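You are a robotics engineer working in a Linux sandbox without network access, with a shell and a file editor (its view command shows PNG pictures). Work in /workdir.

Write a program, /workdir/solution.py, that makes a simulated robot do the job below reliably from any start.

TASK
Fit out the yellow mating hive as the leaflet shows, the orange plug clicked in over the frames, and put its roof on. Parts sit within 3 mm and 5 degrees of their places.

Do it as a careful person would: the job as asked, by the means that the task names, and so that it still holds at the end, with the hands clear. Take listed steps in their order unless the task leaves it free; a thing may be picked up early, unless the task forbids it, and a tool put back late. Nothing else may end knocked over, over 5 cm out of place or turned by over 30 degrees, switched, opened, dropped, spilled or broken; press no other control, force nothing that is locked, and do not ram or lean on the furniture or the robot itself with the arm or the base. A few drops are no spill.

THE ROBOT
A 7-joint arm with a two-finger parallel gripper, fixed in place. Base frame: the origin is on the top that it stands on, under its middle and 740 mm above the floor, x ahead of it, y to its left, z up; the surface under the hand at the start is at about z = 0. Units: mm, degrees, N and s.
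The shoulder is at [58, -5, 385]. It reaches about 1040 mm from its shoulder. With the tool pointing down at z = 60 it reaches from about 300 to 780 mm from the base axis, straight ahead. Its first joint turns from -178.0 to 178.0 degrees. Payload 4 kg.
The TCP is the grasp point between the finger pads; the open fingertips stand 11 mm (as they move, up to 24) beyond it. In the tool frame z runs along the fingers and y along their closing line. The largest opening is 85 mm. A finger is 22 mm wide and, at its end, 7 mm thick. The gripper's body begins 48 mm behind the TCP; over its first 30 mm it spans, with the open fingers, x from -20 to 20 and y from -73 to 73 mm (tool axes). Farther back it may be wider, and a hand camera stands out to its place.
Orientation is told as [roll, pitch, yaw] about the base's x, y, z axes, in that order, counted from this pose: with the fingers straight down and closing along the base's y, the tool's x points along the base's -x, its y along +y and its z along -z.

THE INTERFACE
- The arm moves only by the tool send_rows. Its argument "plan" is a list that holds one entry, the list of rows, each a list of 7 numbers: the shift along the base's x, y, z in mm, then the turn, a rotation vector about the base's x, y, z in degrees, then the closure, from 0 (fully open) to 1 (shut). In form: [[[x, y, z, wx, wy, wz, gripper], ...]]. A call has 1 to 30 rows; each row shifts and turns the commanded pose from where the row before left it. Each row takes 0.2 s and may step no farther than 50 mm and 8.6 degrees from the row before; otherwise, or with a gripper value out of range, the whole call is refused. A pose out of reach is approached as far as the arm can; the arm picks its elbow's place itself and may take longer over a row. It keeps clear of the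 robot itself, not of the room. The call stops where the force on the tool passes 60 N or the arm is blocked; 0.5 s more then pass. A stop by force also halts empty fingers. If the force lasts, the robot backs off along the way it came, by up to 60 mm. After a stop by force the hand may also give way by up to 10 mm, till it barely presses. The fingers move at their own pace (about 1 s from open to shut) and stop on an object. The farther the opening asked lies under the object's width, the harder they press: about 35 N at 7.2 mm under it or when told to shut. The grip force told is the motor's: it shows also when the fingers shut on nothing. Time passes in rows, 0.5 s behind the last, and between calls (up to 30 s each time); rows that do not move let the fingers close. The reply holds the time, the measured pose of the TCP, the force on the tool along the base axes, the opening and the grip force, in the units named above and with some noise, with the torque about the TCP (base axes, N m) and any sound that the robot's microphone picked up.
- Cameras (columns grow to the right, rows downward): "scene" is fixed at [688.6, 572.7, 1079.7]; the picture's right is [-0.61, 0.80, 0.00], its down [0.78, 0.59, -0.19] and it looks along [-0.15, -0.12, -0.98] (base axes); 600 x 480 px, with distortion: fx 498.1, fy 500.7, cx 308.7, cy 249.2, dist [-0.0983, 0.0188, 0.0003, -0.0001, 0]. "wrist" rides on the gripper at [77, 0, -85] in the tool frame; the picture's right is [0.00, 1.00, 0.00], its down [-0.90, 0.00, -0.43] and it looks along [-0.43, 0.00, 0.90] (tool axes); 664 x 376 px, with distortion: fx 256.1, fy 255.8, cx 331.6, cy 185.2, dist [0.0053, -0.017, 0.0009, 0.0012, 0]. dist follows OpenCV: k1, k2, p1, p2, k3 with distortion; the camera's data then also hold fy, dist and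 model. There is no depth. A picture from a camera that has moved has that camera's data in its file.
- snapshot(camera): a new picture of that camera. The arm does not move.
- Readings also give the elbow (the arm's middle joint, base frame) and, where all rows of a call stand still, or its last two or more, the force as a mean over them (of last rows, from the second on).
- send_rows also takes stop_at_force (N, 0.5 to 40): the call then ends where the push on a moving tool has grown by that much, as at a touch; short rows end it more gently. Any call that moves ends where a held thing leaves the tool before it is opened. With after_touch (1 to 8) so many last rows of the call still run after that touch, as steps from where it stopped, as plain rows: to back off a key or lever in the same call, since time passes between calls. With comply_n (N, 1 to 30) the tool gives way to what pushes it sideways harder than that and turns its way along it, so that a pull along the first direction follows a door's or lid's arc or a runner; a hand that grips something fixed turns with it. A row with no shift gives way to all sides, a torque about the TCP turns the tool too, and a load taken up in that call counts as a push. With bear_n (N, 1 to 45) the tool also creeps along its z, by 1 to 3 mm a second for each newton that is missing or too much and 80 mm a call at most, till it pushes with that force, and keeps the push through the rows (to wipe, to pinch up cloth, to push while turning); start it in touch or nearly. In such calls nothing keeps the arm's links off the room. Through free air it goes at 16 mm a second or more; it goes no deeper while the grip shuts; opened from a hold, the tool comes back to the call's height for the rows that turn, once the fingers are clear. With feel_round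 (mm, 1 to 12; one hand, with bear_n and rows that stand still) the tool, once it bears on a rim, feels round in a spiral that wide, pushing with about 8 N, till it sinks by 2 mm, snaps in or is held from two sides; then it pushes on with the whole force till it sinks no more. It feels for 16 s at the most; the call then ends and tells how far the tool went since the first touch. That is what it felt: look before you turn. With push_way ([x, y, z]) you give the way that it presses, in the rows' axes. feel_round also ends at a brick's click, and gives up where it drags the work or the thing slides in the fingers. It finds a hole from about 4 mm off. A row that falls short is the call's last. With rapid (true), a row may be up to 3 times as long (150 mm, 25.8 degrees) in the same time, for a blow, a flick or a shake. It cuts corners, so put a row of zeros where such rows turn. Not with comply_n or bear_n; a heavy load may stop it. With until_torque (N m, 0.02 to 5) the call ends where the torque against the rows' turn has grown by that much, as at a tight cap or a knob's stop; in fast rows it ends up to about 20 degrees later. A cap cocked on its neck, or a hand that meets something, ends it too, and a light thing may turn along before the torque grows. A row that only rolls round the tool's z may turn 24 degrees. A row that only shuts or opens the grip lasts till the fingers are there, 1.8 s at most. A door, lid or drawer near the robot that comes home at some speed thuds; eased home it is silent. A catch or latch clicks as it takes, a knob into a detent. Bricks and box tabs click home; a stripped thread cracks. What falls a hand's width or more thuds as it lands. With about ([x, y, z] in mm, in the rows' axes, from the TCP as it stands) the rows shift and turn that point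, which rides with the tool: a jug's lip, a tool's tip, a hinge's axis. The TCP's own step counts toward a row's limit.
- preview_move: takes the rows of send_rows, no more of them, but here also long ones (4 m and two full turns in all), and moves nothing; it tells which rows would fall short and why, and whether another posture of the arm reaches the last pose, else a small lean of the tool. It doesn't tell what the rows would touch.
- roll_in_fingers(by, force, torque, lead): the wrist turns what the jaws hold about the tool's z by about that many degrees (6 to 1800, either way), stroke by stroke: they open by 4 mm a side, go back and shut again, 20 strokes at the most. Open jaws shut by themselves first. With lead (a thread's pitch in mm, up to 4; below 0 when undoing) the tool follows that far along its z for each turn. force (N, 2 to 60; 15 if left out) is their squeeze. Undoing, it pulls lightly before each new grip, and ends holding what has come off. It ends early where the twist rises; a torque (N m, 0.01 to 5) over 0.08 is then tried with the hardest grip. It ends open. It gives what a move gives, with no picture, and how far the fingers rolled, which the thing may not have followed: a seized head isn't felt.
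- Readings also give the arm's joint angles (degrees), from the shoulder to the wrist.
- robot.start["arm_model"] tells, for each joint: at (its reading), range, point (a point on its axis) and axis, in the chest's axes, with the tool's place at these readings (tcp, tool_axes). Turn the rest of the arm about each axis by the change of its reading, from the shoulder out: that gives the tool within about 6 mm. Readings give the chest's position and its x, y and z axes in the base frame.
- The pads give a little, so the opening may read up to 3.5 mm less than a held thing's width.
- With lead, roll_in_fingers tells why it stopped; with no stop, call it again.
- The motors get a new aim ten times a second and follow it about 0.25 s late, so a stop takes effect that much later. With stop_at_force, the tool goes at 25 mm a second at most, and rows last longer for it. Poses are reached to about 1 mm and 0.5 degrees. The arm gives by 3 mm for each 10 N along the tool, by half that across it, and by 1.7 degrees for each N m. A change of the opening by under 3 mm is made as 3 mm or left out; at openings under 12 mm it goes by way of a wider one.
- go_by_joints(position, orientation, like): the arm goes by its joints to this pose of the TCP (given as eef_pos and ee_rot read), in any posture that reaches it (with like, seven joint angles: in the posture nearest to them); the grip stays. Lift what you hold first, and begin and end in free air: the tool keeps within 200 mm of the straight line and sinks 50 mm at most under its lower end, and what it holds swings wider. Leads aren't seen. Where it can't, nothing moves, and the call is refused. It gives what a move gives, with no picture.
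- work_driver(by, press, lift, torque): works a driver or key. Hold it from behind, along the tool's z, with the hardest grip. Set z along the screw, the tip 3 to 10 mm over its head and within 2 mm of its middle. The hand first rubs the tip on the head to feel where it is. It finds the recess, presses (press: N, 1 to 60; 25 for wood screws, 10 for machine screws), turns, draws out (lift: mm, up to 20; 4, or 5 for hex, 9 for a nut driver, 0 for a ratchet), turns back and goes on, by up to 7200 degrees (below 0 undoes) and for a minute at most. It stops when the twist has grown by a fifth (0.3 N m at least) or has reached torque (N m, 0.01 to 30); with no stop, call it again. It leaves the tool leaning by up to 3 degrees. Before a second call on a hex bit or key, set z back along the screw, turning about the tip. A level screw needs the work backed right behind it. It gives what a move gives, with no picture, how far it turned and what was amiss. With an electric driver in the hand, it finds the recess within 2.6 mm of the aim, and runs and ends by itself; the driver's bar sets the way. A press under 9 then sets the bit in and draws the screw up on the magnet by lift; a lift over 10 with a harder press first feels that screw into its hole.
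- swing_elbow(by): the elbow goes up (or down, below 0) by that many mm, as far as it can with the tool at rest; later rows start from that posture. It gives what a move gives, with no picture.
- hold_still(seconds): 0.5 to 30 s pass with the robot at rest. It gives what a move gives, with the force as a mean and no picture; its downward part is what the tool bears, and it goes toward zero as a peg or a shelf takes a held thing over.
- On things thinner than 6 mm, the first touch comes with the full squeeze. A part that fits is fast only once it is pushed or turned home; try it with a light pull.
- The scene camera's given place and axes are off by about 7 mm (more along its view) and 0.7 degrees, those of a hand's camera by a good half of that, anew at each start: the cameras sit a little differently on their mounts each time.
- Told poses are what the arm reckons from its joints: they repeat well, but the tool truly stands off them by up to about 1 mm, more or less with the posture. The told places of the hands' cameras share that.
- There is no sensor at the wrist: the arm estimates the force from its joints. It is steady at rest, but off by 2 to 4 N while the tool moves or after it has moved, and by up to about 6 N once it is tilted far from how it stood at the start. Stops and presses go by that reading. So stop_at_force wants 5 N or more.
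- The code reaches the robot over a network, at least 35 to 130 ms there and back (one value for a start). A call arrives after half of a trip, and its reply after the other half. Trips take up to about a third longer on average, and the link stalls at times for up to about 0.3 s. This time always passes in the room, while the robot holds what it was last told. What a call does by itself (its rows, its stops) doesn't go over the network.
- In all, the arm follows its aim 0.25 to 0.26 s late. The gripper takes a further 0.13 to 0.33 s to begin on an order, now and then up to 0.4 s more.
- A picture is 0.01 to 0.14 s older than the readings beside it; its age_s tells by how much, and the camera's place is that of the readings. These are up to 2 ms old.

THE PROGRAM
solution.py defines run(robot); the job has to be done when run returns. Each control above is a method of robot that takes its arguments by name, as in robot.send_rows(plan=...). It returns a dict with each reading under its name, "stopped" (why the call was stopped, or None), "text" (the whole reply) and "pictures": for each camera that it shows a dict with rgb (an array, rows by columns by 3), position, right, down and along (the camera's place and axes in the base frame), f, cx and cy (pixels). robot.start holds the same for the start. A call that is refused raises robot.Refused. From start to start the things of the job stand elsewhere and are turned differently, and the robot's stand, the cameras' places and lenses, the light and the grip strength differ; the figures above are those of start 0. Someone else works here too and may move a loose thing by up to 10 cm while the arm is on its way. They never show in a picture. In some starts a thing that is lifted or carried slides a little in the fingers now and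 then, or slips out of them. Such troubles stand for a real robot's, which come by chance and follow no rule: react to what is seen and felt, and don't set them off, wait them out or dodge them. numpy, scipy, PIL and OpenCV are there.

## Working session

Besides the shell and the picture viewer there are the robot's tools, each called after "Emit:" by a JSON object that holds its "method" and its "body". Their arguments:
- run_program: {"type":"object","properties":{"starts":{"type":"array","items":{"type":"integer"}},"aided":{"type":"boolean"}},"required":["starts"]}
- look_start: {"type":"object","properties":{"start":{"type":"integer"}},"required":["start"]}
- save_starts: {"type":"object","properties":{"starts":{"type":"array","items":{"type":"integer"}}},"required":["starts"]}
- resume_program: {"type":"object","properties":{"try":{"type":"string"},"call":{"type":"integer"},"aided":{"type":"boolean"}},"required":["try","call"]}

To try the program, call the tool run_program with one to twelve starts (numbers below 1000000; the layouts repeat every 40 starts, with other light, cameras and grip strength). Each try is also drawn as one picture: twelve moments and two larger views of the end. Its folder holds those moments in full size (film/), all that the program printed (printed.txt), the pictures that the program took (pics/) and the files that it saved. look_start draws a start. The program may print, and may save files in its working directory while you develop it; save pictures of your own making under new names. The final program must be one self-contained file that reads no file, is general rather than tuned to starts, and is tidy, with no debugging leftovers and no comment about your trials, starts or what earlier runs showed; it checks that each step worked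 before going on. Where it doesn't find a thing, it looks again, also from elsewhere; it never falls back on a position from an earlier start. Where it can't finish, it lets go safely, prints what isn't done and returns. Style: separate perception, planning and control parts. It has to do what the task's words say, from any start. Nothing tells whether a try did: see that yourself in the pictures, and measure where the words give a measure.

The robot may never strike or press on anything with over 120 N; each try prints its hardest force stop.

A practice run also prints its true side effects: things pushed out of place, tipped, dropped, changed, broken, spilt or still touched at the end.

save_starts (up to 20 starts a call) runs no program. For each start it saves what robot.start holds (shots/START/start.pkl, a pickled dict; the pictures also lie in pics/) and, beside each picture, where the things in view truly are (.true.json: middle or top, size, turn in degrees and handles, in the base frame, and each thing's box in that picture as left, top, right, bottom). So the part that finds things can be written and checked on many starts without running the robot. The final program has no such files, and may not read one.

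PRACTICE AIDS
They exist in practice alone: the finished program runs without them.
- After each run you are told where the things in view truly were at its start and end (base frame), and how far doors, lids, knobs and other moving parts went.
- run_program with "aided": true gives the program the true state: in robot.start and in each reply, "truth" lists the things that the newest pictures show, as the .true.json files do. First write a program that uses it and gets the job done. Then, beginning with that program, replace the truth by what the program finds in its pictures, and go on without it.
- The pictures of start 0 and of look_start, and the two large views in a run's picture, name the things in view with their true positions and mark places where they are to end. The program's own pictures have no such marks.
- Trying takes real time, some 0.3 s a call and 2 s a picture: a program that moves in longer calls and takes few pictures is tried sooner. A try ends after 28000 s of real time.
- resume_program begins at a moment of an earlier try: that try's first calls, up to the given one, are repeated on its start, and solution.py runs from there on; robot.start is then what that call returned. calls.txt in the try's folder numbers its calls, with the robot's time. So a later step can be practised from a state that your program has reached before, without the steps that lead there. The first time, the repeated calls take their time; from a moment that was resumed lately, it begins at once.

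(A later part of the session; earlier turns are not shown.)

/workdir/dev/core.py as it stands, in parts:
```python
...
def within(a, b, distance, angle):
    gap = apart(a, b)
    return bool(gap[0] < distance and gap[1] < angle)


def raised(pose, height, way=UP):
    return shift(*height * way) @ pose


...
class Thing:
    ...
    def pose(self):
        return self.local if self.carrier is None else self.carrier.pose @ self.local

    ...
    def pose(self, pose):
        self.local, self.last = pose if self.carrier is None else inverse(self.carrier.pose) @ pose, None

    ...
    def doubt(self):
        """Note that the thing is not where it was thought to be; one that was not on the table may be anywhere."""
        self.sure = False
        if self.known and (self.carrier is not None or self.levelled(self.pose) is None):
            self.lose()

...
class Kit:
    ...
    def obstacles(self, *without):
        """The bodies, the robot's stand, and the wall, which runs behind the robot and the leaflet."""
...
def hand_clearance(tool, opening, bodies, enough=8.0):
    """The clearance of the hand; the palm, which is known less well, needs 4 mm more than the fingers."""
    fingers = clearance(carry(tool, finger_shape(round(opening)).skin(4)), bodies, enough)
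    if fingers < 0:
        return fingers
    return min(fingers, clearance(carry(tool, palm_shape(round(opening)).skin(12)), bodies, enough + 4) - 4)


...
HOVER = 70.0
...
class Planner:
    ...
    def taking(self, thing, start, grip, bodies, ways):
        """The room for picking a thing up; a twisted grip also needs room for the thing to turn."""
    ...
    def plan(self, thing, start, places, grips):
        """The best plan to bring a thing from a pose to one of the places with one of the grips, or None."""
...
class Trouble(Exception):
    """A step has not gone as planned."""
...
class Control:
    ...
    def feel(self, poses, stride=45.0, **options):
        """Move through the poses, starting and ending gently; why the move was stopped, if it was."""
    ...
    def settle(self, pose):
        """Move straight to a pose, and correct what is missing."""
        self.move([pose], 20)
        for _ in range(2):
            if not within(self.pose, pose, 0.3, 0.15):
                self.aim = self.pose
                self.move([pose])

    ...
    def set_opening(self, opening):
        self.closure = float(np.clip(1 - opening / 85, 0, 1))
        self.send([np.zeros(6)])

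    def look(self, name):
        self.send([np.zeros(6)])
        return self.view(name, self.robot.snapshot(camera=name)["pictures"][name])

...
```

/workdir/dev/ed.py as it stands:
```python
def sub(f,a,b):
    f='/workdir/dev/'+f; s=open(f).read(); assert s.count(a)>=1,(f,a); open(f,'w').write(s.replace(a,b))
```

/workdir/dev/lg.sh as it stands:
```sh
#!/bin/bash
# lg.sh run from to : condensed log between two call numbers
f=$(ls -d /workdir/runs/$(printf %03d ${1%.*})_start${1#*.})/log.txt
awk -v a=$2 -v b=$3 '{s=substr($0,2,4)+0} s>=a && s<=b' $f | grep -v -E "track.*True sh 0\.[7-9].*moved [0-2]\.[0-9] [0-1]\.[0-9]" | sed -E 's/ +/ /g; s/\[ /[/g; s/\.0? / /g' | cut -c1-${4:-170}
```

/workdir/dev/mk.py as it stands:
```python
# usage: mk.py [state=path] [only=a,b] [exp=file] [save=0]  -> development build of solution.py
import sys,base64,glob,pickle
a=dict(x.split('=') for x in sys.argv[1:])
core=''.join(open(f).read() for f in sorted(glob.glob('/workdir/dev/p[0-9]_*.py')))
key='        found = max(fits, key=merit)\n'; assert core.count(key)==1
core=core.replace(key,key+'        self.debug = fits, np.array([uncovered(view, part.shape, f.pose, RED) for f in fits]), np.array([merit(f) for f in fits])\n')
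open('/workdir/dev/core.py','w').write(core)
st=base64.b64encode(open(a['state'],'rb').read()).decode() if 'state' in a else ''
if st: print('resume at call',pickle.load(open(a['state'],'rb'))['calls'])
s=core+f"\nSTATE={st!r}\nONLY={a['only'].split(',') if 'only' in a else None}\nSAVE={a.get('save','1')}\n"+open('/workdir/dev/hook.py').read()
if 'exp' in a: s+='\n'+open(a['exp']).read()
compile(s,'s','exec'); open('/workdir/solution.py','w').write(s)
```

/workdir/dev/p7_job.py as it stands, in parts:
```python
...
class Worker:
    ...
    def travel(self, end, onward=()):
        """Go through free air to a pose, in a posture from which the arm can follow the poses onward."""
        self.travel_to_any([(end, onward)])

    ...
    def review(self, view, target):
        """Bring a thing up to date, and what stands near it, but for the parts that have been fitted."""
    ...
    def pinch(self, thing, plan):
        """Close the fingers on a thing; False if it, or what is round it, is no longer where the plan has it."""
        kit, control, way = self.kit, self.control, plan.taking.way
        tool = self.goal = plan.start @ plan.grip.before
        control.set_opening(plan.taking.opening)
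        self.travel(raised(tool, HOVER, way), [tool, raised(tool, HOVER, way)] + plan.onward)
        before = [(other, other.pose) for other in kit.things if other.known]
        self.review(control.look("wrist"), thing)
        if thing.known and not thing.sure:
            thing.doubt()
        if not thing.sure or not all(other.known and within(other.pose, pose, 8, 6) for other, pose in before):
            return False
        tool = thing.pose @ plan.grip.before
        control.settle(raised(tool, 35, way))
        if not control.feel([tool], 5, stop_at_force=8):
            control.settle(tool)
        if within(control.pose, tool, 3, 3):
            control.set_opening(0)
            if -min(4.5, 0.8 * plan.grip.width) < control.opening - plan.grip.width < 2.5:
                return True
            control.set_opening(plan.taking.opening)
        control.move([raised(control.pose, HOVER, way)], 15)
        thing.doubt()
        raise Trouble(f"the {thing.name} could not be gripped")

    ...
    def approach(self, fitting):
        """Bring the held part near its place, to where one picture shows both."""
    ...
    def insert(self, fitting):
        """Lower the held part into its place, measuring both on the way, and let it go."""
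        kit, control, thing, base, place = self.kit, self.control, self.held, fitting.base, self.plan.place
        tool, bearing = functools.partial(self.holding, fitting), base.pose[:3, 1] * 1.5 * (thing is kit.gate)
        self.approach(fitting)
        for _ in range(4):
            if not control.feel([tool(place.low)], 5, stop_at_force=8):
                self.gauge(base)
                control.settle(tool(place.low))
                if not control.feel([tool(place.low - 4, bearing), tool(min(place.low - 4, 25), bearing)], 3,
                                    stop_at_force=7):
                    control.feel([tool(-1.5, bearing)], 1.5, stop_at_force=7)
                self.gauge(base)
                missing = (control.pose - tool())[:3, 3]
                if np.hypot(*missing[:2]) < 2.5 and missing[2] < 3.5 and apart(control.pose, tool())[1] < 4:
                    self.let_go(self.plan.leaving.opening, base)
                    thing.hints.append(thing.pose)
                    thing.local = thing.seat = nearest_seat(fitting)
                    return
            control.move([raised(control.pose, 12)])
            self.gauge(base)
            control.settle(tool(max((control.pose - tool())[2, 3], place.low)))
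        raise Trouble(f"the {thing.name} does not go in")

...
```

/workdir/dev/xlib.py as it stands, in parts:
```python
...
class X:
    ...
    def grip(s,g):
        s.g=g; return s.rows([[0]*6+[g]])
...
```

```bash
cd /workdir/dev; cat ed.py; python - <<'E'
from ed import sub
sub('p7_job.py','''        """Close the fingers on a thing; False if it, or what is round it, is no longer where the plan has it."""
        kit, control, way = self.kit, self.control, plan.taking.way
        tool = self.goal = plan.start @ plan.grip.before
        control.set_opening(plan.taking.opening)
        self.travel(raised(tool, HOVER, way), [tool, raised(tool, HOVER, way)] + plan.onward)
        before = [(other, other.pose) for other in kit.things if other.known]
        self.review(control.look("wrist"), thing)
        if thing.known and not thing.sure:
            thing.doubt()
        if not thing.sure or not all(other.known and within(other.pose, pose, 8, 6) for other, pose in before):
            return False
        tool = thing.pose @ plan.grip.before
''','''        """Close the fingers on a thing; False if it or the hive is no longer where the plan has it."""
        kit, control, way = self.kit, self.control, plan.taking.way
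        tool = self.goal = plan.start @ plan.grip.before
        control.set_opening(plan.taking.opening)
        self.travel(raised(tool, HOVER, way), [tool, raised(tool, HOVER, way)] + plan.onward)
        before = {other: other.pose for other in kit.things if other.known}
        self.review(control.look("wrist"), thing)
        if thing.known and not thing.sure:
            thing.doubt()
        if not thing.sure or not all(other.known for other in before) \\
                or not all(within(other.pose, before[other], 8, 6) for other in (thing, kit.hive)):
            return False
        tool = thing.pose @ plan.grip.before
        if min(hand_clearance(raised(tool, height, way), plan.taking.opening, kit.obstacles(thing))
               for height in (0, 35)) < -1.5:
            raise Trouble(f"there is no room for the hand at the {thing.name}")
''')
sub('p7_job.py','''        self.approach(fitting)
        for _ in range(4):
            if not control.feel([tool(place.low)], 5, stop_at_force=8):
''','''        self.approach(fitting)
        detour = []
        for dodge in (0, 1.6, -1.6, 3.2, -3.2, 0):
            if not control.feel(detour + [tool(place.low)], 5, stop_at_force=8):
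''')
sub('p7_job.py','''            control.settle(tool(max((control.pose - tool())[2, 3], place.low)))
        raise''','''            height, aside = max((control.pose - tool())[2, 3], place.low), dodge * base.pose[:3, 1]
            detour = [tool(height - 26, aside)] * int(height - 26 > place.low)
            control.settle(tool(height, aside * len(detour)))
        raise''')
E
python mk.py && python lint.py | tail; grep -n "def lint\|^" lint.py | head -30
```

```text
def sub(f,a,b):
    f='/workdir/dev/'+f; s=open(f).read(); assert s.count(a)>=1,(f,a); open(f,'w').write(s.replace(a,b))
unused def run
2668 lines; long: [] triple blank 0
1:import ast,collections,re,glob
2:src=''.join(open(f).read() for f in sorted(glob.glob('/workdir/dev/p[0-9]_*.py'))); t=ast.parse(src)
3:words=collections.Counter(re.findall(r'[A-Za-z_]\w*',src))
4:for n in ast.walk(t):
5:    if isinstance(n,(ast.FunctionDef,ast.ClassDef)) and words[n.name]<2: print('unused def',n.name)
6:    if isinstance(n,ast.Attribute) and isinstance(n.ctx,ast.Store) and words[n.attr]<2: print('unused attr',n.attr)
7:    if isinstance(n,ast.FunctionDef):
8:        st={x.id for x in ast.walk(n) if isinstance(x,ast.Name) and isinstance(x.ctx,ast.Store)}|{a.arg for a in n.args.args}
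9:        ld={x.id for x in ast.walk(n) if isinstance(x,ast.Name) and isinstance(x.ctx,ast.Load)}
10:        if st-ld-{'_','self'}: print('unused local',n.name,st-ld-{'_','self'})
11:for n in t.body:
12:    if isinstance(n,(ast.Assign,)):
13:        for x in ast.walk(n):
14:            if isinstance(x,ast.Name) and isinstance(x.ctx,ast.Store) and words[x.id]<2: print('unused global',x.id)
15:    if isinstance(n,(ast.Import,ast.ImportFrom)):
16:        for a in n.names:
17:            if words[a.asname or a.name]<2: print('unused import',a.name)
18:print(len(src.splitlines()),'lines; long:',[i+1 for i,l in enumerate(src.splitlines()) if len(l)>120], 'triple blank', src.count('\n\n\n\n'))
```

```bash
df -h /workdir | tail -1; du -sh /workdir/runs; ls /workdir/runs | tr '\n' ' '
```

```text
/dev/vda        252G  4.6G   77G   6% /
2.9G	/workdir/runs
002_start1 004_start1 005_start1 006_start1 007_start1 008_start1 009_start1 010_start1 011_start1 012_start1 013_start0 013_start2 013_start3 013_start4 013_start5 013_start6 014_start2 014_start4 015_start4 016_start17 016_start2 016_start31 016_start38 017_start10 017_start11 017_start7 017_start8 017_start9 018_start10 018_start11 018_start7 018_start8 018_start9 019_start17 019_start31 020_start12 020_start3 020_start38 020_start8 021_start8 022_start8 023_start12 023_start20 023_start38 024_start13 024_start20 024_start31 024_start33 025_start13 
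```

Emit:
{"method": "run_program", "body": {"starts": [41,42,44,45,46,49,54,55,56,57,71,73], "aided": true}}

```text
start 41: the program ran to its end; ended at 210 s after 139 calls; force stops 0; side effects: none; picture: runs/026_start41/film.png
truly, at the start (base frame, mm): yellow mating hive middle [507.0, 445.0, 57.0], turned -174.0 degrees; little comb frame middle [302.0, 510.0, 51.0], turned -176.0 degrees; little comb frame middle [262.0, 508.0, 51.0], turned -176.0 degrees; little comb frame middle [222.0, 505.0, 51.0], turned -176.0 degrees; little comb frame middle [182.0, 502.0, 51.0], turned -176.0 degrees; white queen excluder middle [144.0, 500.0, 55.0], turned -176.0 degrees; red entrance gate middle [157.0, 303.0, 3.0], turned -120.0 degrees; blue bee feeder middle [332.0, 370.0, 45.0], turned -1.0 degrees; plywood crown board middle [843.0, 312.0, 12.0], turned -178.0 degrees; tin hive roof middle [805.0, 510.0, 31.0], turned -179.0 degrees; orange cell plug middle [560.0, 286.0, 14.0], turned 115.0 degrees; hive leaflet middle [517.0, 91.0, 133.0], turned 177.0 degrees
truly, at the end (base frame, mm): yellow mating hive middle [508.0, 445.0, 57.0], turned -175.0 degrees; little comb frame middle [302.0, 510.0, 51.0], turned -176.0 degrees; little comb frame middle [262.0, 508.0, 51.0], turned -176.0 degrees; little comb frame middle [222.0, 505.0, 51.0], turned -176.0 degrees; little comb frame middle [182.0, 502.0, 51.0], turned -176.0 degrees; white queen excluder middle [528.0, 427.0, 15.0], turned 93.0 degrees; red entrance gate middle [553.0, 519.0, 52.0], turned -175.0 degrees; blue bee feeder middle [431.0, 423.0, 57.0], turned 6.0 degrees; plywood crown board middle [843.0, 312.0, 12.0], turned -178.0 degrees; tin hive roof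 middle [805.0, 510.0, 31.0], turned -179.0 degrees; orange cell plug middle [560.0, 286.0, 14.0], turned 115.0 degrees; wooden plug rest middle [230.0, 295.0, 12.0], turned 180.0 degrees; hive leaflet middle [517.0, 91.0, 133.0], turned 177.0 degrees; slotted frame holder middle [206.0, 504.0, 15.0], turned -176.0 degrees
[126  179s] TROUBLE it slipped out of the fingers
[129  181s]  > hunt excluder
[138  192s]  > free excluder
[138  192s]  > shunt excluder
Stopped: the excluder cannot be brought to its place. Not done: excluder, frame 1, frame 2, frame 3, frame 4, check of the inside, crown board, plug, roof.
[139  210s] END cpu 44 shots 26

start 42: the program ran to its end; ended at 2513 s after 1215 calls; force stops 0; side effects: pw gate on the floor; picture: runs/026_start42/film.png
truly, at the start (base frame, mm): yellow mating hive middle [492.0, 534.0, 57.0], turned 179.0 degrees; little comb frame middle [290.0, 550.0, 51.0], turned 177.0 degrees; little comb frame middle [250.0, 552.0, 51.0], turned 177.0 degrees; little comb frame middle [210.0, 555.0, 51.0], turned 177.0 degrees; little comb frame middle [170.0, 557.0, 51.0], turned 177.0 degrees; white queen excluder middle [132.0, 559.0, 55.0], turned 177.0 degrees; red entrance gate middle [328.0, 365.0, 3.0], turned -42.0 degrees; blue bee feeder middle [138.0, 350.0, 45.0], turned -178.0 degrees; plywood crown board middle [781.0, 354.0, 12.0], turned -2.0 degrees; tin hive roof middle [813.0, 539.0, 31.0], turned 178.0 degrees; orange cell plug middle [522.0, 368.0, 14.0], turned -35.0 degrees; slotted frame holder middle [194.0, 556.0, 15.0], turned 177.0 degrees; wooden plug rest middle [230.0, 295.0, 12.0], turned 180.0 degrees
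truly, at the end (base frame, mm): yellow mating hive middle [491.0, 533.0, 57.0], turned 179.0 degrees; little comb frame middle [290.0, 550.0, 51.0], turned 177.0 degrees; little comb frame middle [250.0, 552.0, 51.0], turned 177.0 degrees; little comb frame middle [210.0, 555.0, 51.0], turned 177.0 degrees; little comb frame middle [170.0, 557.0, 51.0], turned 177.0 degrees; white queen excluder middle [132.0, 559.0, 55.0], turned 177.0 degrees; red entrance gate middle [352.0, 878.0, -730.0], turned -30.0 degrees; blue bee feeder middle [138.0, 350.0, 45.0], turned -178.0 degrees; plywood crown board middle [781.0, 354.0, 12.0], turned -2.0 degrees; tin hive roof middle [813.0, 539.0, 31.0], turned 178.0 degrees; orange cell plug middle [522.0, 368.0, 14.0], turned -35.0 degrees; hive leaflet middle [625.0, 117.0, 133.0], turned -180.0 degrees; wooden plug rest middle [230.0, 295.0, 12.0], turned 180.0 degrees
[ 34   56s] TROUBLE it slipped out of the fingers
[ 50   77s] TROUBLE it slipped out of the fingers
[ 53   79s]  > hunt gate
[ 78  127s] TROUBLE it slipped out of the fingers
[ 81  129s]  > hunt gate
[202  290s]  > hunt gate
[263  402s] TROUBLE the gate is not to be seen
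[266  403s]  > hunt gate
[327  531s] TROUBLE the gate is not to be seen
[330  532s]  > hunt gate
[395  660s] TROUBLE the gate is not to be seen
[398  661s]  > hunt gate
[458  786s] TROUBLE the gate is not to be seen
[461  788s]  > hunt gate
[520  906s] TROUBLE the gate is not to be seen
[523  907s]  > hunt gate
[581 1025s] TROUBLE the gate is not to be seen
[584 1027s]  > hunt gate
[644 1164s] TROUBLE the gate is not to be seen
[647 1166s]  > hunt gate
[712 1321s] TROUBLE the gate is not to be seen
[715 1322s]  > hunt gate
[782 1494s] TROUBLE the gate is not to be seen
[785 1496s]  > hunt gate
[852 1664s] TROUBLE the gate is not to be seen
[855 1666s]  > hunt gate
[927 1836s] TROUBLE the gate is not to be seen
[930 1838s]  > hunt gate
[999 2003s] TROUBLE the gate is not to be seen
[1002 2005s]  > hunt gate
[1071 2188s] TROUBLE the gate is not to be seen
[1074 2190s]  > hunt gate
[1139 2347s] TROUBLE the gate is not to be seen
[1142 2349s]  > hunt gate
[1213 2511s] TROUBLE the gate is not to be seen
Stopped: the gate is not to be seen. Not done: gate, feeder, excluder, frame 1, frame 2, frame 3, frame 4, check of the inside, crown board, plug, roof.
[1215 2513s] END cpu 527 shots 307

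start 44: the program ran to its end; ended at 355 s after 186 calls; force stops 0; side effects: none; picture: runs/026_start44/film.png
truly, at the start (base frame, mm): yellow mating hive middle [484.0, 467.0, 57.0], turned 178.0 degrees; little comb frame middle [271.0, 561.0, 51.0], turned -177.0 degrees; little comb frame middle [231.0, 559.0, 51.0], turned -177.0 degrees; little comb frame middle [191.0, 556.0, 51.0], turned -177.0 degrees; little comb frame middle [151.0, 554.0, 51.0], turned -177.0 degrees; white queen excluder middle [113.0, 552.0, 55.0], turned -177.0 degrees; red entrance gate middle [2.0, 595.0, 3.0], turned -115.0 degrees; blue bee feeder middle [264.0, 419.0, 45.0], turned 58.0 degrees; plywood crown board middle [775.0, 309.0, 12.0], turned -180.0 degrees; tin hive roof middle [799.0, 516.0, 31.0], turned -174.0 degrees; orange cell plug middle [379.0, 305.0, 14.0], turned 7.0 degrees; wooden plug rest middle [230.0, 295.0, 12.0], turned 180.0 degrees; slotted frame holder middle [175.0, 556.0, 15.0], turned -177.0 degrees
truly, at the end (base frame, mm): yellow mating hive middle [484.0, 467.0, 57.0], turned 178.0 degrees; little comb frame middle [271.0, 561.0, 51.0], turned -177.0 degrees; little comb frame middle [231.0, 559.0, 51.0], turned -177.0 degrees; little comb frame middle [191.0, 557.0, 51.0], turned -177.0 degrees; little comb frame middle [151.0, 554.0, 51.0], turned -177.0 degrees; white queen excluder middle [113.0, 552.0, 55.0], turned -177.0 degrees; red entrance gate middle [31.0, 408.0, 40.0], turned -80.0 degrees; blue bee feeder middle [264.0, 419.0, 45.0], turned 58.0 degrees; plywood crown board middle [775.0, 309.0, 12.0], turned -180.0 degrees; tin hive roof middle [799.0, 516.0, 31.0], turned -174.0 degrees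; orange cell plug middle [379.0, 305.0, 14.0], turned 7.0 degrees; wooden plug rest middle [230.0, 295.0, 12.0], turned 180.0 degrees
[ 67  102s] TROUBLE it slipped out of the fingers
[ 70  103s]  > hunt gate
[ 79  116s]  > free gate
[118  191s] TROUBLE there is no free way
[122  200s] TROUBLE there is no free way
[126  208s] TROUBLE there is no free way
[130  217s] TROUBLE there is no free way
[134  226s] TROUBLE there is no free way
[138  234s] TROUBLE there is no free way
[142  244s] TROUBLE there is no free way
[146  255s] TROUBLE there is no free way
[150  265s] TROUBLE there is no free way
[154  276s] TROUBLE there is no free way
[158  286s] TROUBLE there is no free way
[164  299s] TROUBLE there is no free way
[168  309s] TROUBLE there is no free way
[172  320s] TROUBLE there is no free way
[176  331s] TROUBLE there is no free way
[180  342s] TROUBLE there is no free way
[184  353s] TROUBLE there is no free way
Stopped: there is no free way. Not done: gate, feeder, excluder, frame 1, frame 2, frame 3, frame 4, check of the inside, crown board, plug, roof.
[186  355s] END cpu 153 shots 36

start 45: the program ran to its end; ended at 2365 s after 1558 calls; force stops 0; side effects: none; picture: runs/026_start45/film.png
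truly, at the start (base frame, mm): yellow mating hive middle [486.0, 389.0, 57.0], turned -86.0 degrees; little comb frame middle [316.0, 512.0, 51.0], turned -168.0 degrees; little comb frame middle [277.0, 503.0, 51.0], turned -168.0 degrees; little comb frame middle [238.0, 495.0, 51.0], turned -168.0 degrees; little comb frame middle [199.0, 486.0, 51.0], turned -168.0 degrees; white queen excluder middle [162.0, 478.0, 55.0], turned -168.0 degrees; red entrance gate middle [246.0, 317.0, 3.0], turned -82.0 degrees; blue bee feeder middle [17.0, 480.0, 45.0], turned -87.0 degrees; plywood crown board middle [807.0, 287.0, 12.0], turned 163.0 degrees; tin hive roof middle [822.0, 496.0, 31.0], turned 180.0 degrees; orange cell plug middle [345.0, 270.0, 14.0], turned -180.0 degrees; slotted frame holder middle [222.0, 491.0, 15.0], turned -168.0 degrees; wooden plug rest middle [230.0, 245.0, 12.0], turned 180.0 degrees
truly, at the end (base frame, mm): yellow mating hive middle [487.0, 389.0, 57.0], turned -86.0 degrees; tin hive roof middle [503.0, 390.0, 133.0], turned -86.0 degrees; hive leaflet middle [440.0, 71.0, 133.0], turned -176.0 degrees; wooden plug rest middle [230.0, 245.0, 12.0], turned 180.0 degrees; slotted frame holder middle [222.0, 492.0, 15.0], turned -168.0 degrees
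[287  383s] TROUBLE it slipped out of the fingers
[290  385s]  > hunt frame 4
[372  591s]  > hunt frame 2
[450  752s] TROUBLE the frame 4 is not to be seen
[453  754s]  > hunt frame 4
[621 1035s] TROUBLE the frame 1 does not go in
[718 1159s] TROUBLE the frame 1 does not go in
[811 1281s] TROUBLE the frame 1 does not go in
[828 1309s]  > hunt frame 1
[947 1455s] TROUBLE the frame 2 does not go in
[1037 1582s] TROUBLE the frame 2 does not go in
[1126 1691s] TROUBLE the frame 2 does not go in
[1213 1808s] TROUBLE the frame 2 does not go in
[1229 1834s]  > hunt frame 2
[1259 1888s] TROUBLE the frame 2 could not be gripped
[1262 1890s]  > hunt frame 2
[1349 2032s] TROUBLE the arm did not get through (out of reach)
[1356 2053s]  > hunt frame 4
[1557 2365s] END cpu 390 shots 251

start 46: the program ran to its end; ended at 671 s after 498 calls; force stops 0; side effects: none; picture: runs/026_start46/film.png
truly, at the start (base frame, mm): yellow mating hive middle [480.0, 354.0, 57.0], turned -82.0 degrees; little comb frame middle [259.0, 557.0, 51.0], turned -169.0 degrees; little comb frame middle [219.0, 550.0, 51.0], turned -169.0 degrees; little comb frame middle [180.0, 542.0, 51.0], turned -169.0 degrees; little comb frame middle [141.0, 535.0, 51.0], turned -169.0 degrees; white queen excluder middle [103.0, 528.0, 55.0], turned -169.0 degrees; red entrance gate middle [294.0, 402.0, 3.0], turned 74.0 degrees; blue bee feeder middle [106.0, 354.0, 45.0], turned 86.0 degrees; plywood crown board middle [765.0, 309.0, 12.0], turned -21.0 degrees; tin hive roof middle [831.0, 522.0, 31.0], turned 176.0 degrees; orange cell plug middle [309.0, 260.0, 14.0], turned 107.0 degrees; hive leaflet middle [496.0, 70.0, 133.0], turned -180.0 degrees
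truly, at the end (base frame, mm): yellow mating hive middle [481.0, 354.0, 57.0], turned -82.0 degrees; tin hive roof middle [497.0, 357.0, 133.0], turned -82.0 degrees; hive leaflet middle [496.0, 70.0, 133.0], turned -180.0 degrees; wooden plug rest middle [230.0, 295.0, 12.0], turned 180.0 degrees
[498  671s] END cpu 76 shots 78

start 49: the program ran to its end; ended at 716 s after 494 calls; force stops 0; side effects: none; picture: runs/026_start49/film.png
truly, at the start (base frame, mm): yellow mating hive middle [480.0, 353.0, 57.0], turned 0.0 degrees; little comb frame middle [309.0, 540.0, 51.0], turned 178.0 degrees; little comb frame middle [269.0, 541.0, 51.0], turned 178.0 degrees; little comb frame middle [229.0, 543.0, 51.0], turned 178.0 degrees; little comb frame middle [189.0, 544.0, 51.0], turned 178.0 degrees; white queen excluder middle [151.0, 545.0, 55.0], turned 178.0 degrees; red entrance gate middle [-8.0, 488.0, 3.0], turned 19.0 degrees; blue bee feeder middle [496.0, 562.0, 45.0], turned 124.0 degrees; plywood crown board middle [821.0, 240.0, 12.0], turned -90.0 degrees; tin hive roof middle [762.0, 508.0, 31.0], turned 179.0 degrees; orange cell plug middle [204.0, 383.0, 14.0], turned -123.0 degrees; slotted frame holder middle [213.0, 543.0, 15.0], turned 178.0 degrees; wooden plug rest middle [230.0, 295.0, 12.0], turned 180.0 degrees
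truly, at the end (base frame, mm): yellow mating hive middle [480.0, 353.0, 57.0], turned 0.0 degrees; tin hive roof middle [481.0, 369.0, 133.0], turned 180.0 degrees; hive leaflet middle [456.0, 67.0, 133.0], turned 173.0 degrees; wooden plug rest middle [230.0, 295.0, 12.0], turned 180.0 degrees; slotted frame holder middle [213.0, 543.0, 15.0], turned 178.0 degrees
[494  716s] END cpu 93 shots 77

start 54: the program ran to its end; ended at 711 s after 517 calls; force stops 0; side effects: none; picture: runs/026_start54/film.png
truly, at the start (base frame, mm): yellow mating hive middle [623.0, 21.0, 57.0], turned -29.0 degrees; little comb frame middle [448.0, 173.0, 51.0], turned 114.0 degrees; little comb frame middle [432.0, 209.0, 51.0], turned 114.0 degrees; little comb frame middle [416.0, 246.0, 51.0], turned 114.0 degrees; little comb frame middle [400.0, 282.0, 51.0], turned 114.0 degrees; white queen excluder middle [384.0, 317.0, 55.0], turned 114.0 degrees; red entrance gate middle [414.0, -8.0, 3.0], turned -104.0 degrees; blue bee feeder middle [263.0, 179.0, 45.0], turned 56.0 degrees; plywood crown board middle [735.0, -408.0, 12.0], turned -38.0 degrees; tin hive roof middle [873.0, -237.0, 31.0], turned 130.0 degrees; orange cell plug middle [489.0, -91.0, 14.0], turned 163.0 degrees; wooden plug rest middle [301.0, 46.0, 12.0], turned 135.0 degrees; hive leaflet middle [327.0, -205.0, 133.0], turned 131.0 degrees; slotted frame holder middle [409.0, 261.0, 15.0], turned 114.0 degrees
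truly, at the end (base frame, mm): yellow mating hive middle [624.0, 21.0, 57.0], turned -29.0 degrees; tin hive roof middle [629.0, 34.0, 133.0], turned 151.0 degrees; slotted frame holder middle [410.0, 259.0, 15.0], turned 114.0 degrees; wooden plug rest middle [301.0, 46.0, 12.0], turned 135.0 degrees; hive leaflet middle [327.0, -205.0, 133.0], turned 131.0 degrees
[517  711s] END cpu 97 shots 80

start 55: the program ran to its end; ended at 1732 s after 738 calls; force stops 0; side effects: none; picture: runs/026_start55/film.png
truly, at the start (base frame, mm): yellow mating hive middle [501.0, 474.0, 57.0], turned -175.0 degrees; little comb frame middle [321.0, 550.0, 51.0], turned -178.0 degrees; little comb frame middle [281.0, 549.0, 51.0], turned -178.0 degrees; little comb frame middle [241.0, 547.0, 51.0], turned -178.0 degrees; little comb frame middle [201.0, 546.0, 51.0], turned -178.0 degrees; white queen excluder middle [163.0, 545.0, 55.0], turned -178.0 degrees; red entrance gate middle [106.0, 240.0, 3.0], turned 81.0 degrees; blue bee feeder middle [363.0, 327.0, 45.0], turned -88.0 degrees; plywood crown board middle [875.0, 280.0, 12.0], turned -62.0 degrees; tin hive roof middle [786.0, 540.0, 31.0], turned 176.0 degrees; orange cell plug middle [156.0, 388.0, 14.0], turned -94.0 degrees; slotted frame holder middle [225.0, 547.0, 15.0], turned -178.0 degrees; wooden plug rest middle [230.0, 295.0, 12.0], turned 180.0 degrees
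truly, at the end (base frame, mm): yellow mating hive middle [501.0, 474.0, 57.0], turned -176.0 degrees; little comb frame middle [334.0, 551.0, 50.0], turned -178.0 degrees; little comb frame middle [294.0, 549.0, 50.0], turned -178.0 degrees; little comb frame middle [254.0, 548.0, 50.0], turned -178.0 degrees; little comb frame middle [214.0, 546.0, 50.0], turned -178.0 degrees; white queen excluder middle [193.0, 533.0, 63.0], turned -178.0 degrees; red entrance gate middle [548.0, 547.0, 52.0], turned -176.0 degrees; blue bee feeder middle [424.0, 453.0, 57.0], turned -176.0 degrees; plywood crown board middle [875.0, 280.0, 12.0], turned -62.0 degrees; tin hive roof middle [786.0, 540.0, 31.0], turned 176.0 degrees; orange cell plug middle [156.0, 388.0, 14.0], turned -94.0 degrees; slotted frame holder middle [225.0, 547.0, 15.0], turned -178.0 degrees; wooden plug rest middle [230.0, 295.0, 12.0], turned 180.0 degrees
[156  216s] TROUBLE it slipped out of the fingers
[159  217s]  > hunt excluder
[248  531s]  > hunt frame 4
[331  768s] TROUBLE the excluder is not to be seen
[334  770s]  > hunt excluder
[464 1148s] TROUBLE the excluder is not to be seen
[467 1154s]  > hunt excluder
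[591 1544s]  > free frame 4
[605 1566s] TROUBLE the frame 4 could not be gripped
[608 1568s]  > free frame 4
[614 1579s]  > free frame 4
[619 1584s]  > free frame 4
[624 1589s]  > free frame 4
[637 1605s] TROUBLE the frame 4 could not be gripped
[640 1606s]  > free frame 4
[647 1621s]  > free frame 4
[658 1642s]  > free frame 4
[665 1652s]  > free frame 4
[680 1673s] TROUBLE the frame 4 could not be gripped
[683 1674s]  > free frame 4
[690 1684s]  > free frame 4
[697 1690s]  > free frame 4
[704 1697s]  > free frame 4
[711 1703s]  > free frame 4
[718 1710s]  > free frame 4
[725 1716s]  > free frame 4
[732 1723s]  > free frame 4
Stopped: the frame 4 could not be gripped. Not done: excluder, frame 1, frame 2, frame 3, frame 4, check of the inside, crown board, plug, roof.
[738 1732s] END cpu 880 shots 182

start 56: the program ran to its end; ended at 668 s after 488 calls; force stops 0; side effects: none; picture: runs/026_start56/film.png
truly, at the start (base frame, mm): yellow mating hive middle [451.0, 491.0, 57.0], turned -156.0 degrees; little comb frame middle [236.0, 555.0, 51.0], turned -177.0 degrees; little comb frame middle [196.0, 553.0, 51.0], turned -177.0 degrees; little comb frame middle [156.0, 551.0, 51.0], turned -177.0 degrees; little comb frame middle [116.0, 549.0, 51.0], turned -177.0 degrees; white queen excluder middle [78.0, 547.0, 55.0], turned -177.0 degrees; red entrance gate middle [70.0, 397.0, 3.0], turned -65.0 degrees; blue bee feeder middle [455.0, 290.0, 45.0], turned -67.0 degrees; plywood crown board middle [733.0, 320.0, 12.0], turned 180.0 degrees; tin hive roof middle [785.0, 518.0, 31.0], turned 174.0 degrees; orange cell plug middle [206.0, 431.0, 14.0], turned -145.0 degrees; hive leaflet middle [523.0, 113.0, 133.0], turned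 176.0 degrees; wooden plug rest middle [180.0, 295.0, 12.0], turned 180.0 degrees
truly, at the end (base frame, mm): yellow mating hive middle [451.0, 490.0, 57.0], turned -156.0 degrees; red entrance gate middle [472.0, 575.0, 52.0], turned -156.0 degrees; tin hive roof middle [457.0, 477.0, 133.0], turned -156.0 degrees; wooden plug rest middle [180.0, 295.0, 12.0], turned 180.0 degrees; hive leaflet middle [523.0, 113.0, 133.0], turned 176.0 degrees; slotted frame holder middle [140.0, 550.0, 15.0], turned -177.0 degrees
[ 74  110s] TROUBLE the feeder could not be gripped
[488  668s] END cpu 88 shots 76

start 57: the program ran to its end; ended at 1298 s after 863 calls; force stops 0; side effects: none; picture: runs/026_start57/film.png
truly, at the start (base frame, mm): yellow mating hive middle [740.0, -43.0, 57.0], turned 167.0 degrees; little comb frame middle [572.0, 126.0, 51.0], turned 136.0 degrees; little comb frame middle [543.0, 154.0, 51.0], turned 136.0 degrees; little comb frame middle [514.0, 182.0, 51.0], turned 136.0 degrees; little comb frame middle [485.0, 209.0, 51.0], turned 136.0 degrees; white queen excluder middle [458.0, 236.0, 55.0], turned 136.0 degrees; red entrance gate middle [385.0, 91.0, 3.0], turned 88.0 degrees; blue bee feeder middle [472.0, -126.0, 45.0], turned -32.0 degrees; plywood crown board middle [792.0, -410.0, 12.0], turned 139.0 degrees; tin hive roof middle [952.0, -287.0, 31.0], turned 137.0 degrees; orange cell plug middle [276.0, -182.0, 14.0], turned -129.0 degrees; slotted frame holder middle [502.0, 193.0, 15.0], turned 136.0 degrees
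truly, at the end (base frame, mm): yellow mating hive middle [702.0, -39.0, 57.0], turned 145.0 degrees; red entrance gate middle [785.0, -12.0, 52.0], turned 145.0 degrees; tin hive roof middle [692.0, -51.0, 133.0], turned 145.0 degrees; slotted frame holder middle [504.0, 192.0, 15.0], turned 137.0 degrees; wooden plug rest middle [371.0, -25.0, 12.0], turned 135.0 degrees
[ 23   45s]  > shunt gate
[181  296s] TROUBLE it slipped out of the fingers
[184  298s]  > hunt excluder
[392  601s]  > shunt frame 4
[406  633s] TROUBLE the hive could not be gripped
[413  638s]  > shunt frame 4
[427  669s] TROUBLE the hive could not be gripped
[434  674s]  > shunt frame 4
[654  958s] TROUBLE the plug is no longer in the fingers
[657  961s]  > hunt plug
[716 1071s] TROUBLE it slipped out of the fingers
[719 1072s]  > hunt plug
[862 1298s] END cpu 234 shots 133

start 71: the program ran to its end; ended at 702 s after 528 calls; force stops 0; side effects: none; picture: runs/026_start71/film.png
truly, at the start (base frame, mm): yellow mating hive middle [500.0, -383.0, 57.0], turned 96.0 degrees; little comb frame middle [552.0, -176.0, 51.0], turned 96.0 degrees; little comb frame middle [548.0, -136.0, 51.0], turned 96.0 degrees; little comb frame middle [543.0, -96.0, 51.0], turned 96.0 degrees; little comb frame middle [539.0, -56.0, 51.0], turned 96.0 degrees; white queen excluder middle [535.0, -19.0, 55.0], turned 96.0 degrees; red entrance gate middle [551.0, -228.0, 3.0], turned -87.0 degrees; blue bee feeder middle [272.0, -407.0, 45.0], turned -130.0 degrees; plywood crown board middle [287.0, -807.0, 12.0], turned 38.0 degrees; tin hive roof middle [539.0, -716.0, 31.0], turned 92.0 degrees; orange cell plug middle [429.0, -56.0, 14.0], turned 42.0 degrees; slotted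 frame holder middle [541.0, -80.0, 15.0], turned 96.0 degrees; wooden plug rest middle [295.0, -130.0, 12.0], turned 90.0 degrees
truly, at the end (base frame, mm): yellow mating hive middle [502.0, -420.0, 57.0], turned 108.0 degrees; red entrance gate middle [585.0, -448.0, 52.0], turned 108.0 degrees; tin hive roof middle [488.0, -424.0, 133.0], turned 108.0 degrees; wooden plug rest middle [295.0, -130.0, 12.0], turned 90.0 degrees; slotted frame holder middle [541.0, -80.0, 15.0], turned 96.0 degrees
[ 18   30s]  > shunt gate
[528  702s] END cpu 85 shots 87

start 73: the program ran to its end; ended at 781 s after 538 calls; force stops 0; side effects: none; picture: runs/026_start73/film.png
truly, at the start (base frame, mm): yellow mating hive middle [578.0, -211.0, 57.0], turned -26.0 degrees; little comb frame middle [533.0, 28.0, 51.0], turned 128.0 degrees; little comb frame middle [508.0, 59.0, 51.0], turned 128.0 degrees; little comb frame middle [483.0, 91.0, 51.0], turned 128.0 degrees; little comb frame middle [459.0, 122.0, 51.0], turned 128.0 degrees; white queen excluder middle [435.0, 152.0, 55.0], turned 128.0 degrees; red entrance gate middle [649.0, 6.0, 3.0], turned -57.0 degrees; blue bee feeder middle [308.0, 40.0, 45.0], turned 50.0 degrees; plywood crown board middle [778.0, -518.0, 12.0], turned -38.0 degrees; tin hive roof middle [904.0, -365.0, 31.0], turned 141.0 degrees; orange cell plug middle [365.0, 233.0, 14.0], turned -161.0 degrees; hive leaflet middle [270.0, -344.0, 133.0], turned 141.0 degrees; wooden plug rest middle [301.0, -95.0, 12.0], turned 135.0 degrees
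truly, at the end (base frame, mm): yellow mating hive middle [579.0, -210.0, 57.0], turned -26.0 degrees; tin hive roof middle [585.0, -196.0, 133.0], turned 154.0 degrees; hive leaflet middle [270.0, -344.0, 133.0], turned 141.0 degrees; wooden plug rest middle [301.0, -95.0, 12.0], turned 135.0 degrees; slotted frame holder middle [474.0, 103.0, 15.0], turned 128.0 degrees
[427  614s] TROUBLE there is no free way
[538  781s] END cpu 100 shots 81
```

```bash
cd /workdir/dev; ./lg.sh 26.41 100 139 170 | grep -v -E "None sh"; echo ------; ./lg.sh 26.42 10 100 170 | grep -v -E "None sh|track (hive|roof|rack|leaflet|plug rest|crown|frame|exclu|feeder|plug)"
```

```text
[101 144s] > verify feeder
[103 145s] == excluder cpu 21
[105 146s] > inspect rack
[109 151s] find rack W sh 0.73 n 1018 [204.4 504.1 13.7] (2.4s)
[109 151s] track excluder W True sh 0.67 n 80 moved 1.4 1.2 local [96.1 -1.1 102.2 0.1 -1.1 -0.4] TRUE[1.2 -0.1 0.1] 
[109 151s] track frame 3 W True sh 0.59 n 201 moved 1.3 1.5 local [17.7 -0.5 93.8 0 -1.5 -0.3] TRUE[1.2 -0.1 0.2] 
[109 151s] plan excluder cost 3.4 w8 gc1.5 tw0 open 26/20 way [0 0 1.] tilt 1->0 entry 114 
[109 151s] > pinch excluder
[114 162s] track frame 4 W True sh 0.70 n 189 moved 1.6 2 local [60.6 -0.3 94 0.1 0.4 0.3] TRUE[0.2 -0.2 -0 ] 
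[123 173s] set_opening width 8 F [2.3, 0.7, 0.4] 
[124 175s] > insert excluder
[126 176s] ! send_rows {} stopped in row 12: the held thing left the tool [] F [-0.7, 1.0, 1.2] z 252.9
[126 179s] TROUBLE it slipped out of the fingers
[126 179s] > doubt excluder
[129 181s] > hunt excluder
[129 181s] > examine 
[132 184s] track plug W True sh 0.64 n 47 moved 0.8 2.7 TRUE[0.7 0.3 0.2] 
[135 188s] track leaflet W True sh 0.83 n 30 moved 3.3 0.2 TRUE[-0.9 -25 1.1] 
[138 192s] track leaflet W True sh 0.89 n 47 moved 8.5 2.1 TRUE[2.4 -17.2 1.1] 
[138 192s] seek excluder sh 0.90 n 295 at [527.7 426.9 16.9] up [1.0, -0.02, 0.02] TRUE[0.3 0.1 -1.9] (5.9s)
[138 192s] plan excluder None 
[138 192s] stage excluder None 
[138 192s] plan excluder None 
[138 192s] stage excluder None 
[138 192s] > free excluder
[138 192s] clear_away excluder None (2.0s)
[138 192s] rake None (5.2s)
[138 192s] > shunt excluder
[138 192s] shunt None 
[139 210s] END cpu 44 shots 26
------
[13 31s] sight_hive 0.93 
[13 31s] calibrate True[1.28, -4.8, -0.21, 0.33, -0.84, -0.42] [-0.27, 1.53, 0.48, -0.6, 0.31, -0.29] 
[15 33s] == gate cpu 12
[17 34s] > inspect gate
[21 39s] find gate W sh 0.94 n 188 [327.6 364.7 3.5] 
[21 39s] plan gate None 
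[21 39s] stage gate cost 11.8 w50 gc1.5 tw0 open 68/62 way [0 0 1.] tilt 14->14 entry 30 (1.7s)
[21 39s] > pinch gate
[34 55s] ! send_rows {} stopped in row 1: the held thing left the tool [] F [0.9, -0.2, -0.8] z 38.8
[34 56s] TROUBLE it slipped out of the fingers
[37 59s] plan gate None 
[37 59s] stage gate cost 11.8 w50 gc1.5 tw0 open 68/62 way [0 0 1.] tilt 14->14 entry 30 (1.6s)
[37 59s] > pinch gate
[49 75s] set_opening width 50.1 F [1.0, 0.2, 0.1] 
[50 75s] ! send_rows {} stopped in row 8: the held thing left the tool [] F [0.6, 0.2, -1.4] z 104.6
[50 77s] TROUBLE it slipped out of the fingers
[50 77s] > doubt gate
[53 79s] > hunt gate
[53 79s] > examine 
[63 100s] seek gate sh 0.91 n 378 at [321.6 383.5 4.5] up [0.0, 0.97, 0.24] TRUE[0.4 -0.5 -1.5] (3.3s)
[63 100s] plan gate None 
[63 100s] stage gate cost 11.8 w50 gc1.7 tw0 open 68/62 way [0 0 1.] tilt 4->4 entry 30 (1.9s)
[63 100s] > pinch gate
[76 123s] set_opening width 50.1 F [-0.3, -0.6, 0.2] 
[77 125s] > lay_down 
[78 125s] ! send_rows {} stopped in row 8: the held thing left the tool [] F [1.4, 0.6, 0.6] z 80.8
[78 127s] TROUBLE it slipped out of the fingers
[78 127s] > doubt gate
[81 129s] > hunt gate
[81 129s] > examine 
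[90 141s] seek gate sh 0.93 n 347 at [308.7 394.9 4.5] up [-0.0, 0.97, 0.25] TRUE[0.3 0.1 -1.5] (3.2s)
[90 141s] plan gate None 
[90 141s] stage gate cost 11.9 w50 gc1.7 tw0 open 68/62 way [0 0 1.] tilt 4->4 entry 30 (3.2s)
[90 141s] > pinch gate
```

```bash
cd /workdir/dev; ./lg.sh 26.44 10 130 170 | grep -v -E "None sh|track (hive|roof|rack|leaflet|plug rest|crown|frame|exclu|feeder|plug)"; head -c 1500 ../runs/026_start42/calls.txt
```

```text
[11 21s] sight_hive 0.88 
[11 21s] calibrate True[1.62, 5.4, -12.23, 0.08, 0.37, -0.55] [-0.08, 0.71, -3.11, -0.21, -0.18, 0.46] 
[13 23s] == gate cpu 10
[15 24s] > inspect gate
[19 32s] find gate W sh 0.95 n 165 [1 595.4 3.8] 
[19 32s] plan gate None 
[19 32s] stage gate cost 11.8 w50 gc1.5 tw0 open 68/62 way [0 0 1.] tilt 14->14 entry 30 (2.0s)
[19 32s] > pinch gate
[31 50s] set_opening width 50 F [-1.6, 1.9, -1.0] 
[32 52s] > lay_down 
[37 59s] gauge gate True pick 0 sh 0.93 dpart [0.3 0.9 0 0.6 -0.1 -0 ] in hive [364.4 90.8 33.5 68.2 40.9 52.1] TRUE[0.6 -0.1 -0.8] 
[42 64s] ! send_rows {'stop_at_force': 6} stopped in row 6: touch [] F [-0.1, 1.1, 1.1] z 34.1
[46 70s] > inspect gate
[50 74s] find gate W sh 0.94 n 167 [81.3 395.6 3.5] 
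[50 74s] plan gate cost 8.3 w50 gc1.9 tw0 open 68/62 way [0 0 1.] tilt 41->28 entry 80 
[50 74s] > pinch gate
[53 79s] swing [-0 -0.1 0.3 -0.1 -0.2 -0.1 0.3]
[65 98s] set_opening width 50 F [-1.0, 0.4, -2.2] 
[66 100s] > insert gate
[67 100s] ! send_rows {} stopped in row 5: the held thing left the tool ['heard: thud'] F [-0.3, 2.1, -1.7] z 202.8
[67 102s] TROUBLE it slipped out of the fingers
[67 102s] > doubt gate
[70 103s] > hunt gate
[70 103s] > examine 
[79 116s] seek gate sh 0.91 n 340 at [30.8 449.7 10.2] up [0.0, -1.0, 0.0] TRUE[0.2 -0.7 -0.2] (3.6s)
[79 116s] plan gate None 
[79 116s] stage gate None 
[79 116s] plan gate None 
[79 116s] stage gate None 
[79 116s] > free gate
[79 116s] clear_away gate cost 6.6 w26 gc2.2 tw0 open 44/38 way [0 0 1.] tilt 60->30 entry 30 
[79 116s] > pinch gate
[82 126s] swing [-0 0.6 -0.7 -0 1.7 -0.3 -1.6]
[83 131s] swing [0.3 -2.4 3.5 0.1 -1.4 3.8 -0.8]
[84 135s] swing [0.3 -1 1.4 -0 -0.9 0.5 1 ]
[96 154s] set_opening width 26 F [-1.7, 1.6, -1.3] 
[97 156s] > lay_down 
[102 164s] gauge gate True pick 0 sh 0.84 dpart [-0.2 0.6 0.8 0.6 -0 -0 ] in hive [460.1 60.4 107 -112.9 -139.7 1.2] TRUE[1.1 -1 -0.5] 
[107 171s] feel off [0.4 -0.8 2.5 -0 -0.2 0.1] slack 211 
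[111 176s] > inspect gate
[115 180s] find gate W sh 0.81 n 95 [30.6 408 39.9] 
[115 180s] plan gate None 
[115 180s] stage gate cost 20.4 w50 gc3.5 tw0 open 68/62 way [0 0 1.] tilt 70->34 entry 30 SWING (5.3s)
[115 180s] > pinch gate
[118 191s] TROUBLE there is no free way
[121 193s] plan gate None 
[121 193s] stage gate cost 21.3 w50 gc3.5 tw0 open 68/62 way [0 0 1.] tilt 70->34 entry 30 SWING (5.4s)
[121 193s] > pinch gate
[122 200s] TROUBLE there is no free way
[125 202s] plan gate None 
[125 202s] stage gate cost 23.4 w50 gc3.5 tw0 open 68/62 way [0 0 1.] tilt 70->34 entry 30 SWING (5.1s)
[125 202s] > pinch gate
[126 208s] TROUBLE there is no free way
[129 210s] plan gate None 
[129 210s] stage gate cost 24.3 w50 gc3.5 tw0 open 68/62 way [0 0 1.] tilt 70->34 entry 30 SWING (5.2s)
[129 210s] > pinch gate
[130 217s] TROUBLE there is no free way
1 0.8 s send_rows
2 0.9 s snapshot
3 12.0 s send_rows
4 12.8 s send_rows
5 12.9 s snapshot
6 17.8 s send_rows
7 18.6 s send_rows
8 18.7 s snapshot
9 25.9 s send_rows
10 29.3 s send_rows
11 30.1 s send_rows
12 30.9 s send_rows
13 30.9 s snapshot
14 33.2 s send_rows
15 33.3 s snapshot
16 34.4 s send_rows
17 34.4 s snapshot
18 37.3 s send_rows
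19 38.1 s send_rows
20 38.9 s send_rows
21 39.0 s snapshot
22 43.3 s send_rows
23 45.5 s send_rows
24 46.3 s send_rows
25 47.1 s send_rows
26 47.2 s snapshot
27 48.4 s send_rows
28 49.2 s send_rows
29 50.0 s send_rows
30 52.2 s send_rows
31 53.0 s send_rows
32 53.8 s send_rows
33 54.6 s send_rows
34 56.5 s send_rows
35 58.3 s send_rows
36 59.1 s send_rows
37 59.1 s snapshot
38 62.8 s send_rows
39 64.4 s send_rows
40 65.2 s send_rows
41 65.3 s snapshot
42 66.6 s send_rows
43 67.3 s send_rows
44 68.1 s send_rows
45 70.3 s send_rows
46 71.1 s send_rows
47 71.9 s send_rows
48 72.7 s send_rows
49 74.8 s send_rows
50 76.9 s send_rows
51 78.3 s send_rows
52 79.1 s send_rows
53 79.2 s snapshot
54 86.1 s send_rows
55 90.9 s send_rows
56 91.7 s send_rows
57 91.8 s snapshot
58 95.1 s send_rows
59 95.9 s send_rows
60 96.0 s snapshot
61 99.1 s send_rows
62 99.9 s send_rows
63 100.0 s snapshot
64 108.4 s send_rows
65 111.8 s send_rows
66 112.6 s send_rows
67 113.4 s send_rows
68 113.5 s snapshot
69 114.8 s send_rows
70 115.6 s send_rows
71 116.3 s send_rows
72 118.5 s send_rows
73 119.3 s send_rows
74 120.1 s send_rows
75 120.9 s send_rows
76 122.8 s se
```

```bash
cd /workdir/dev; ./lg.sh 26.42 90 210 170 | grep -v -E "None sh|track (hive|roof|rack|leaflet|plug rest|crown|frame|exclu|feeder|plug)"; python rv.py 26.42 1 2 - 0 26a 41a 68a 53r 2>&1 | tail -3
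```

```text
[90 141s] seek gate sh 0.93 n 347 at [308.7 394.9 4.5] up [-0.0, 0.97, 0.25] TRUE[0.3 0.1 -1.5] (3.2s)
[90 141s] plan gate None 
[90 141s] stage gate cost 11.9 w50 gc1.7 tw0 open 68/62 way [0 0 1.] tilt 4->4 entry 30 (3.2s)
[90 141s] > pinch gate
[101 170s] set_opening width 50.1 F [-1.2, -0.2, 1.5] 
[102 172s] > lay_down 
[105 176s] gauge gate True pick 0 sh 0.95 dpart [-0.1 0.7 -0.1 0.9 0.1 0 ] in hive [216.7 106.6 33.2 44.9 -78.1 -98.8] TRUE[0.5 0.1 -0.2] 
[110 181s] ! send_rows {'stop_at_force': 6} stopped in row 6: touch [] F [1.3, 0.3, 1.4] z 32.5
[114 187s] > inspect gate
[117 190s] find gate W sh 0.96 n 174 [308.3 395 3.6] 
[117 190s] plan gate cost 8.2 w50 gc1.9 tw0 open 68/62 way [0 0 1.] tilt 41->28 entry 80 
[117 190s] > pinch gate
[131 208s] set_opening width 50.1 F [1.1, -2.2, -0.9] 
[132 210s] > insert gate
[140 223s] gauge gate True pick 0 sh 0.86 dpart [-0 -3.2 -0.6 -2.6 -0 0 ] in hive [-51.7 -86.3 124.7 3.9 -0.1 -0.2] TRUE[0.6 -0.2 0.3] 
[145 227s] gauge gate True pick 0 sh 0.89 dpart [-0.1 0 -0.1 -0 0.1 0 ] in hive [-51.8 -81.3 125 6.8 -0 0.2] TRUE[0.7 0.8 0.4] 
[151 234s] gauge gate True pick 6 sh 0.89 dpart [0 8.3 2 6 -0 -0 ] in hive [-51.4 -66.4 60.9 12.1 0 0.1] TRUE[0.3 3.9 -0.9] 
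[156 239s] ! send_rows {'stop_at_force': 7} stopped in row 6: touch [] F [0.3, -0.6, 2.5] z 138.3
[158 242s] gauge gate True pick 0 sh 0.94 dpart [0 -0 -0.6 -0 -0 -0 ] in hive [-52.1 -73.1 55.4 6.5 0.1 -0.4] TRUE[0.7 4.1 -0.1] 
[161 244s] gauge gate True pick 0 sh 0.93 dpart [-0 -0 -0.2 -0 -0 0 ] in hive [-51.5 -72.8 66.6 6.7 0 -0.4] TRUE[-0.1 4.3 -0.5] 
[167 249s] gauge gate True pick 0 sh 0.93 dpart [0 0 0.3 0 -0 -0.1] in hive [-52.6 -74 59.8 6.5 -0 0 ] TRUE[0.8 4.1 -0.8] 
[172 254s] ! send_rows {'stop_at_force': 7} stopped in row 6: touch [] F [1.4, -0.2, 0.8] z 136.5
[174 257s] gauge gate True pick 0 sh 0.93 dpart [0 0.8 0.4 0.5 0 -0.2] in hive [-51.6 -73 55.7 6.8 -0.2 -0.6] TRUE[0.5 5.1 -0.4] 
[177 260s] gauge gate True pick 0 sh 0.92 dpart [-0 -0.6 0.4 -0.5 0 -0 ] in hive [-51.8 -73.1 69.3 6.8 -0.5 -0.6] TRUE[0.3 5.3 -1.1] 
[183 264s] gauge gate True pick 0 sh 0.93 dpart [-0 0.5 0.1 0.3 0 0 ] in hive [-52.4 -74.8 58.9 6.5 0.2 -0.4] TRUE[1 5.6 -0.6] 
[190 272s] gauge gate True pick 0 sh 0.93 dpart [-0 -0.5 0.1 -0.4 0 -0 ] in hive [-52.1 -74.3 44.6 5.9 -0.2 0.1] TRUE[0.1 4.4 -0.8] 
[191 272s] ! send_rows {} ['heard: thud'] F [0.8, -0.6, 1.4] z 126.5
[192 276s] > verify gate
[200 289s] > doubt gate
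[202 290s] > hunt gate
[202 290s] > examine 
```

```bash
cd /workdir/dev; cp ../view/a.png ../view/b.png; python rv.py 26.42 2.5 3 gate 85 140a 145a 151a 151r 158a 190a 2>&1 | tail -3
```

```text
(no output)
```

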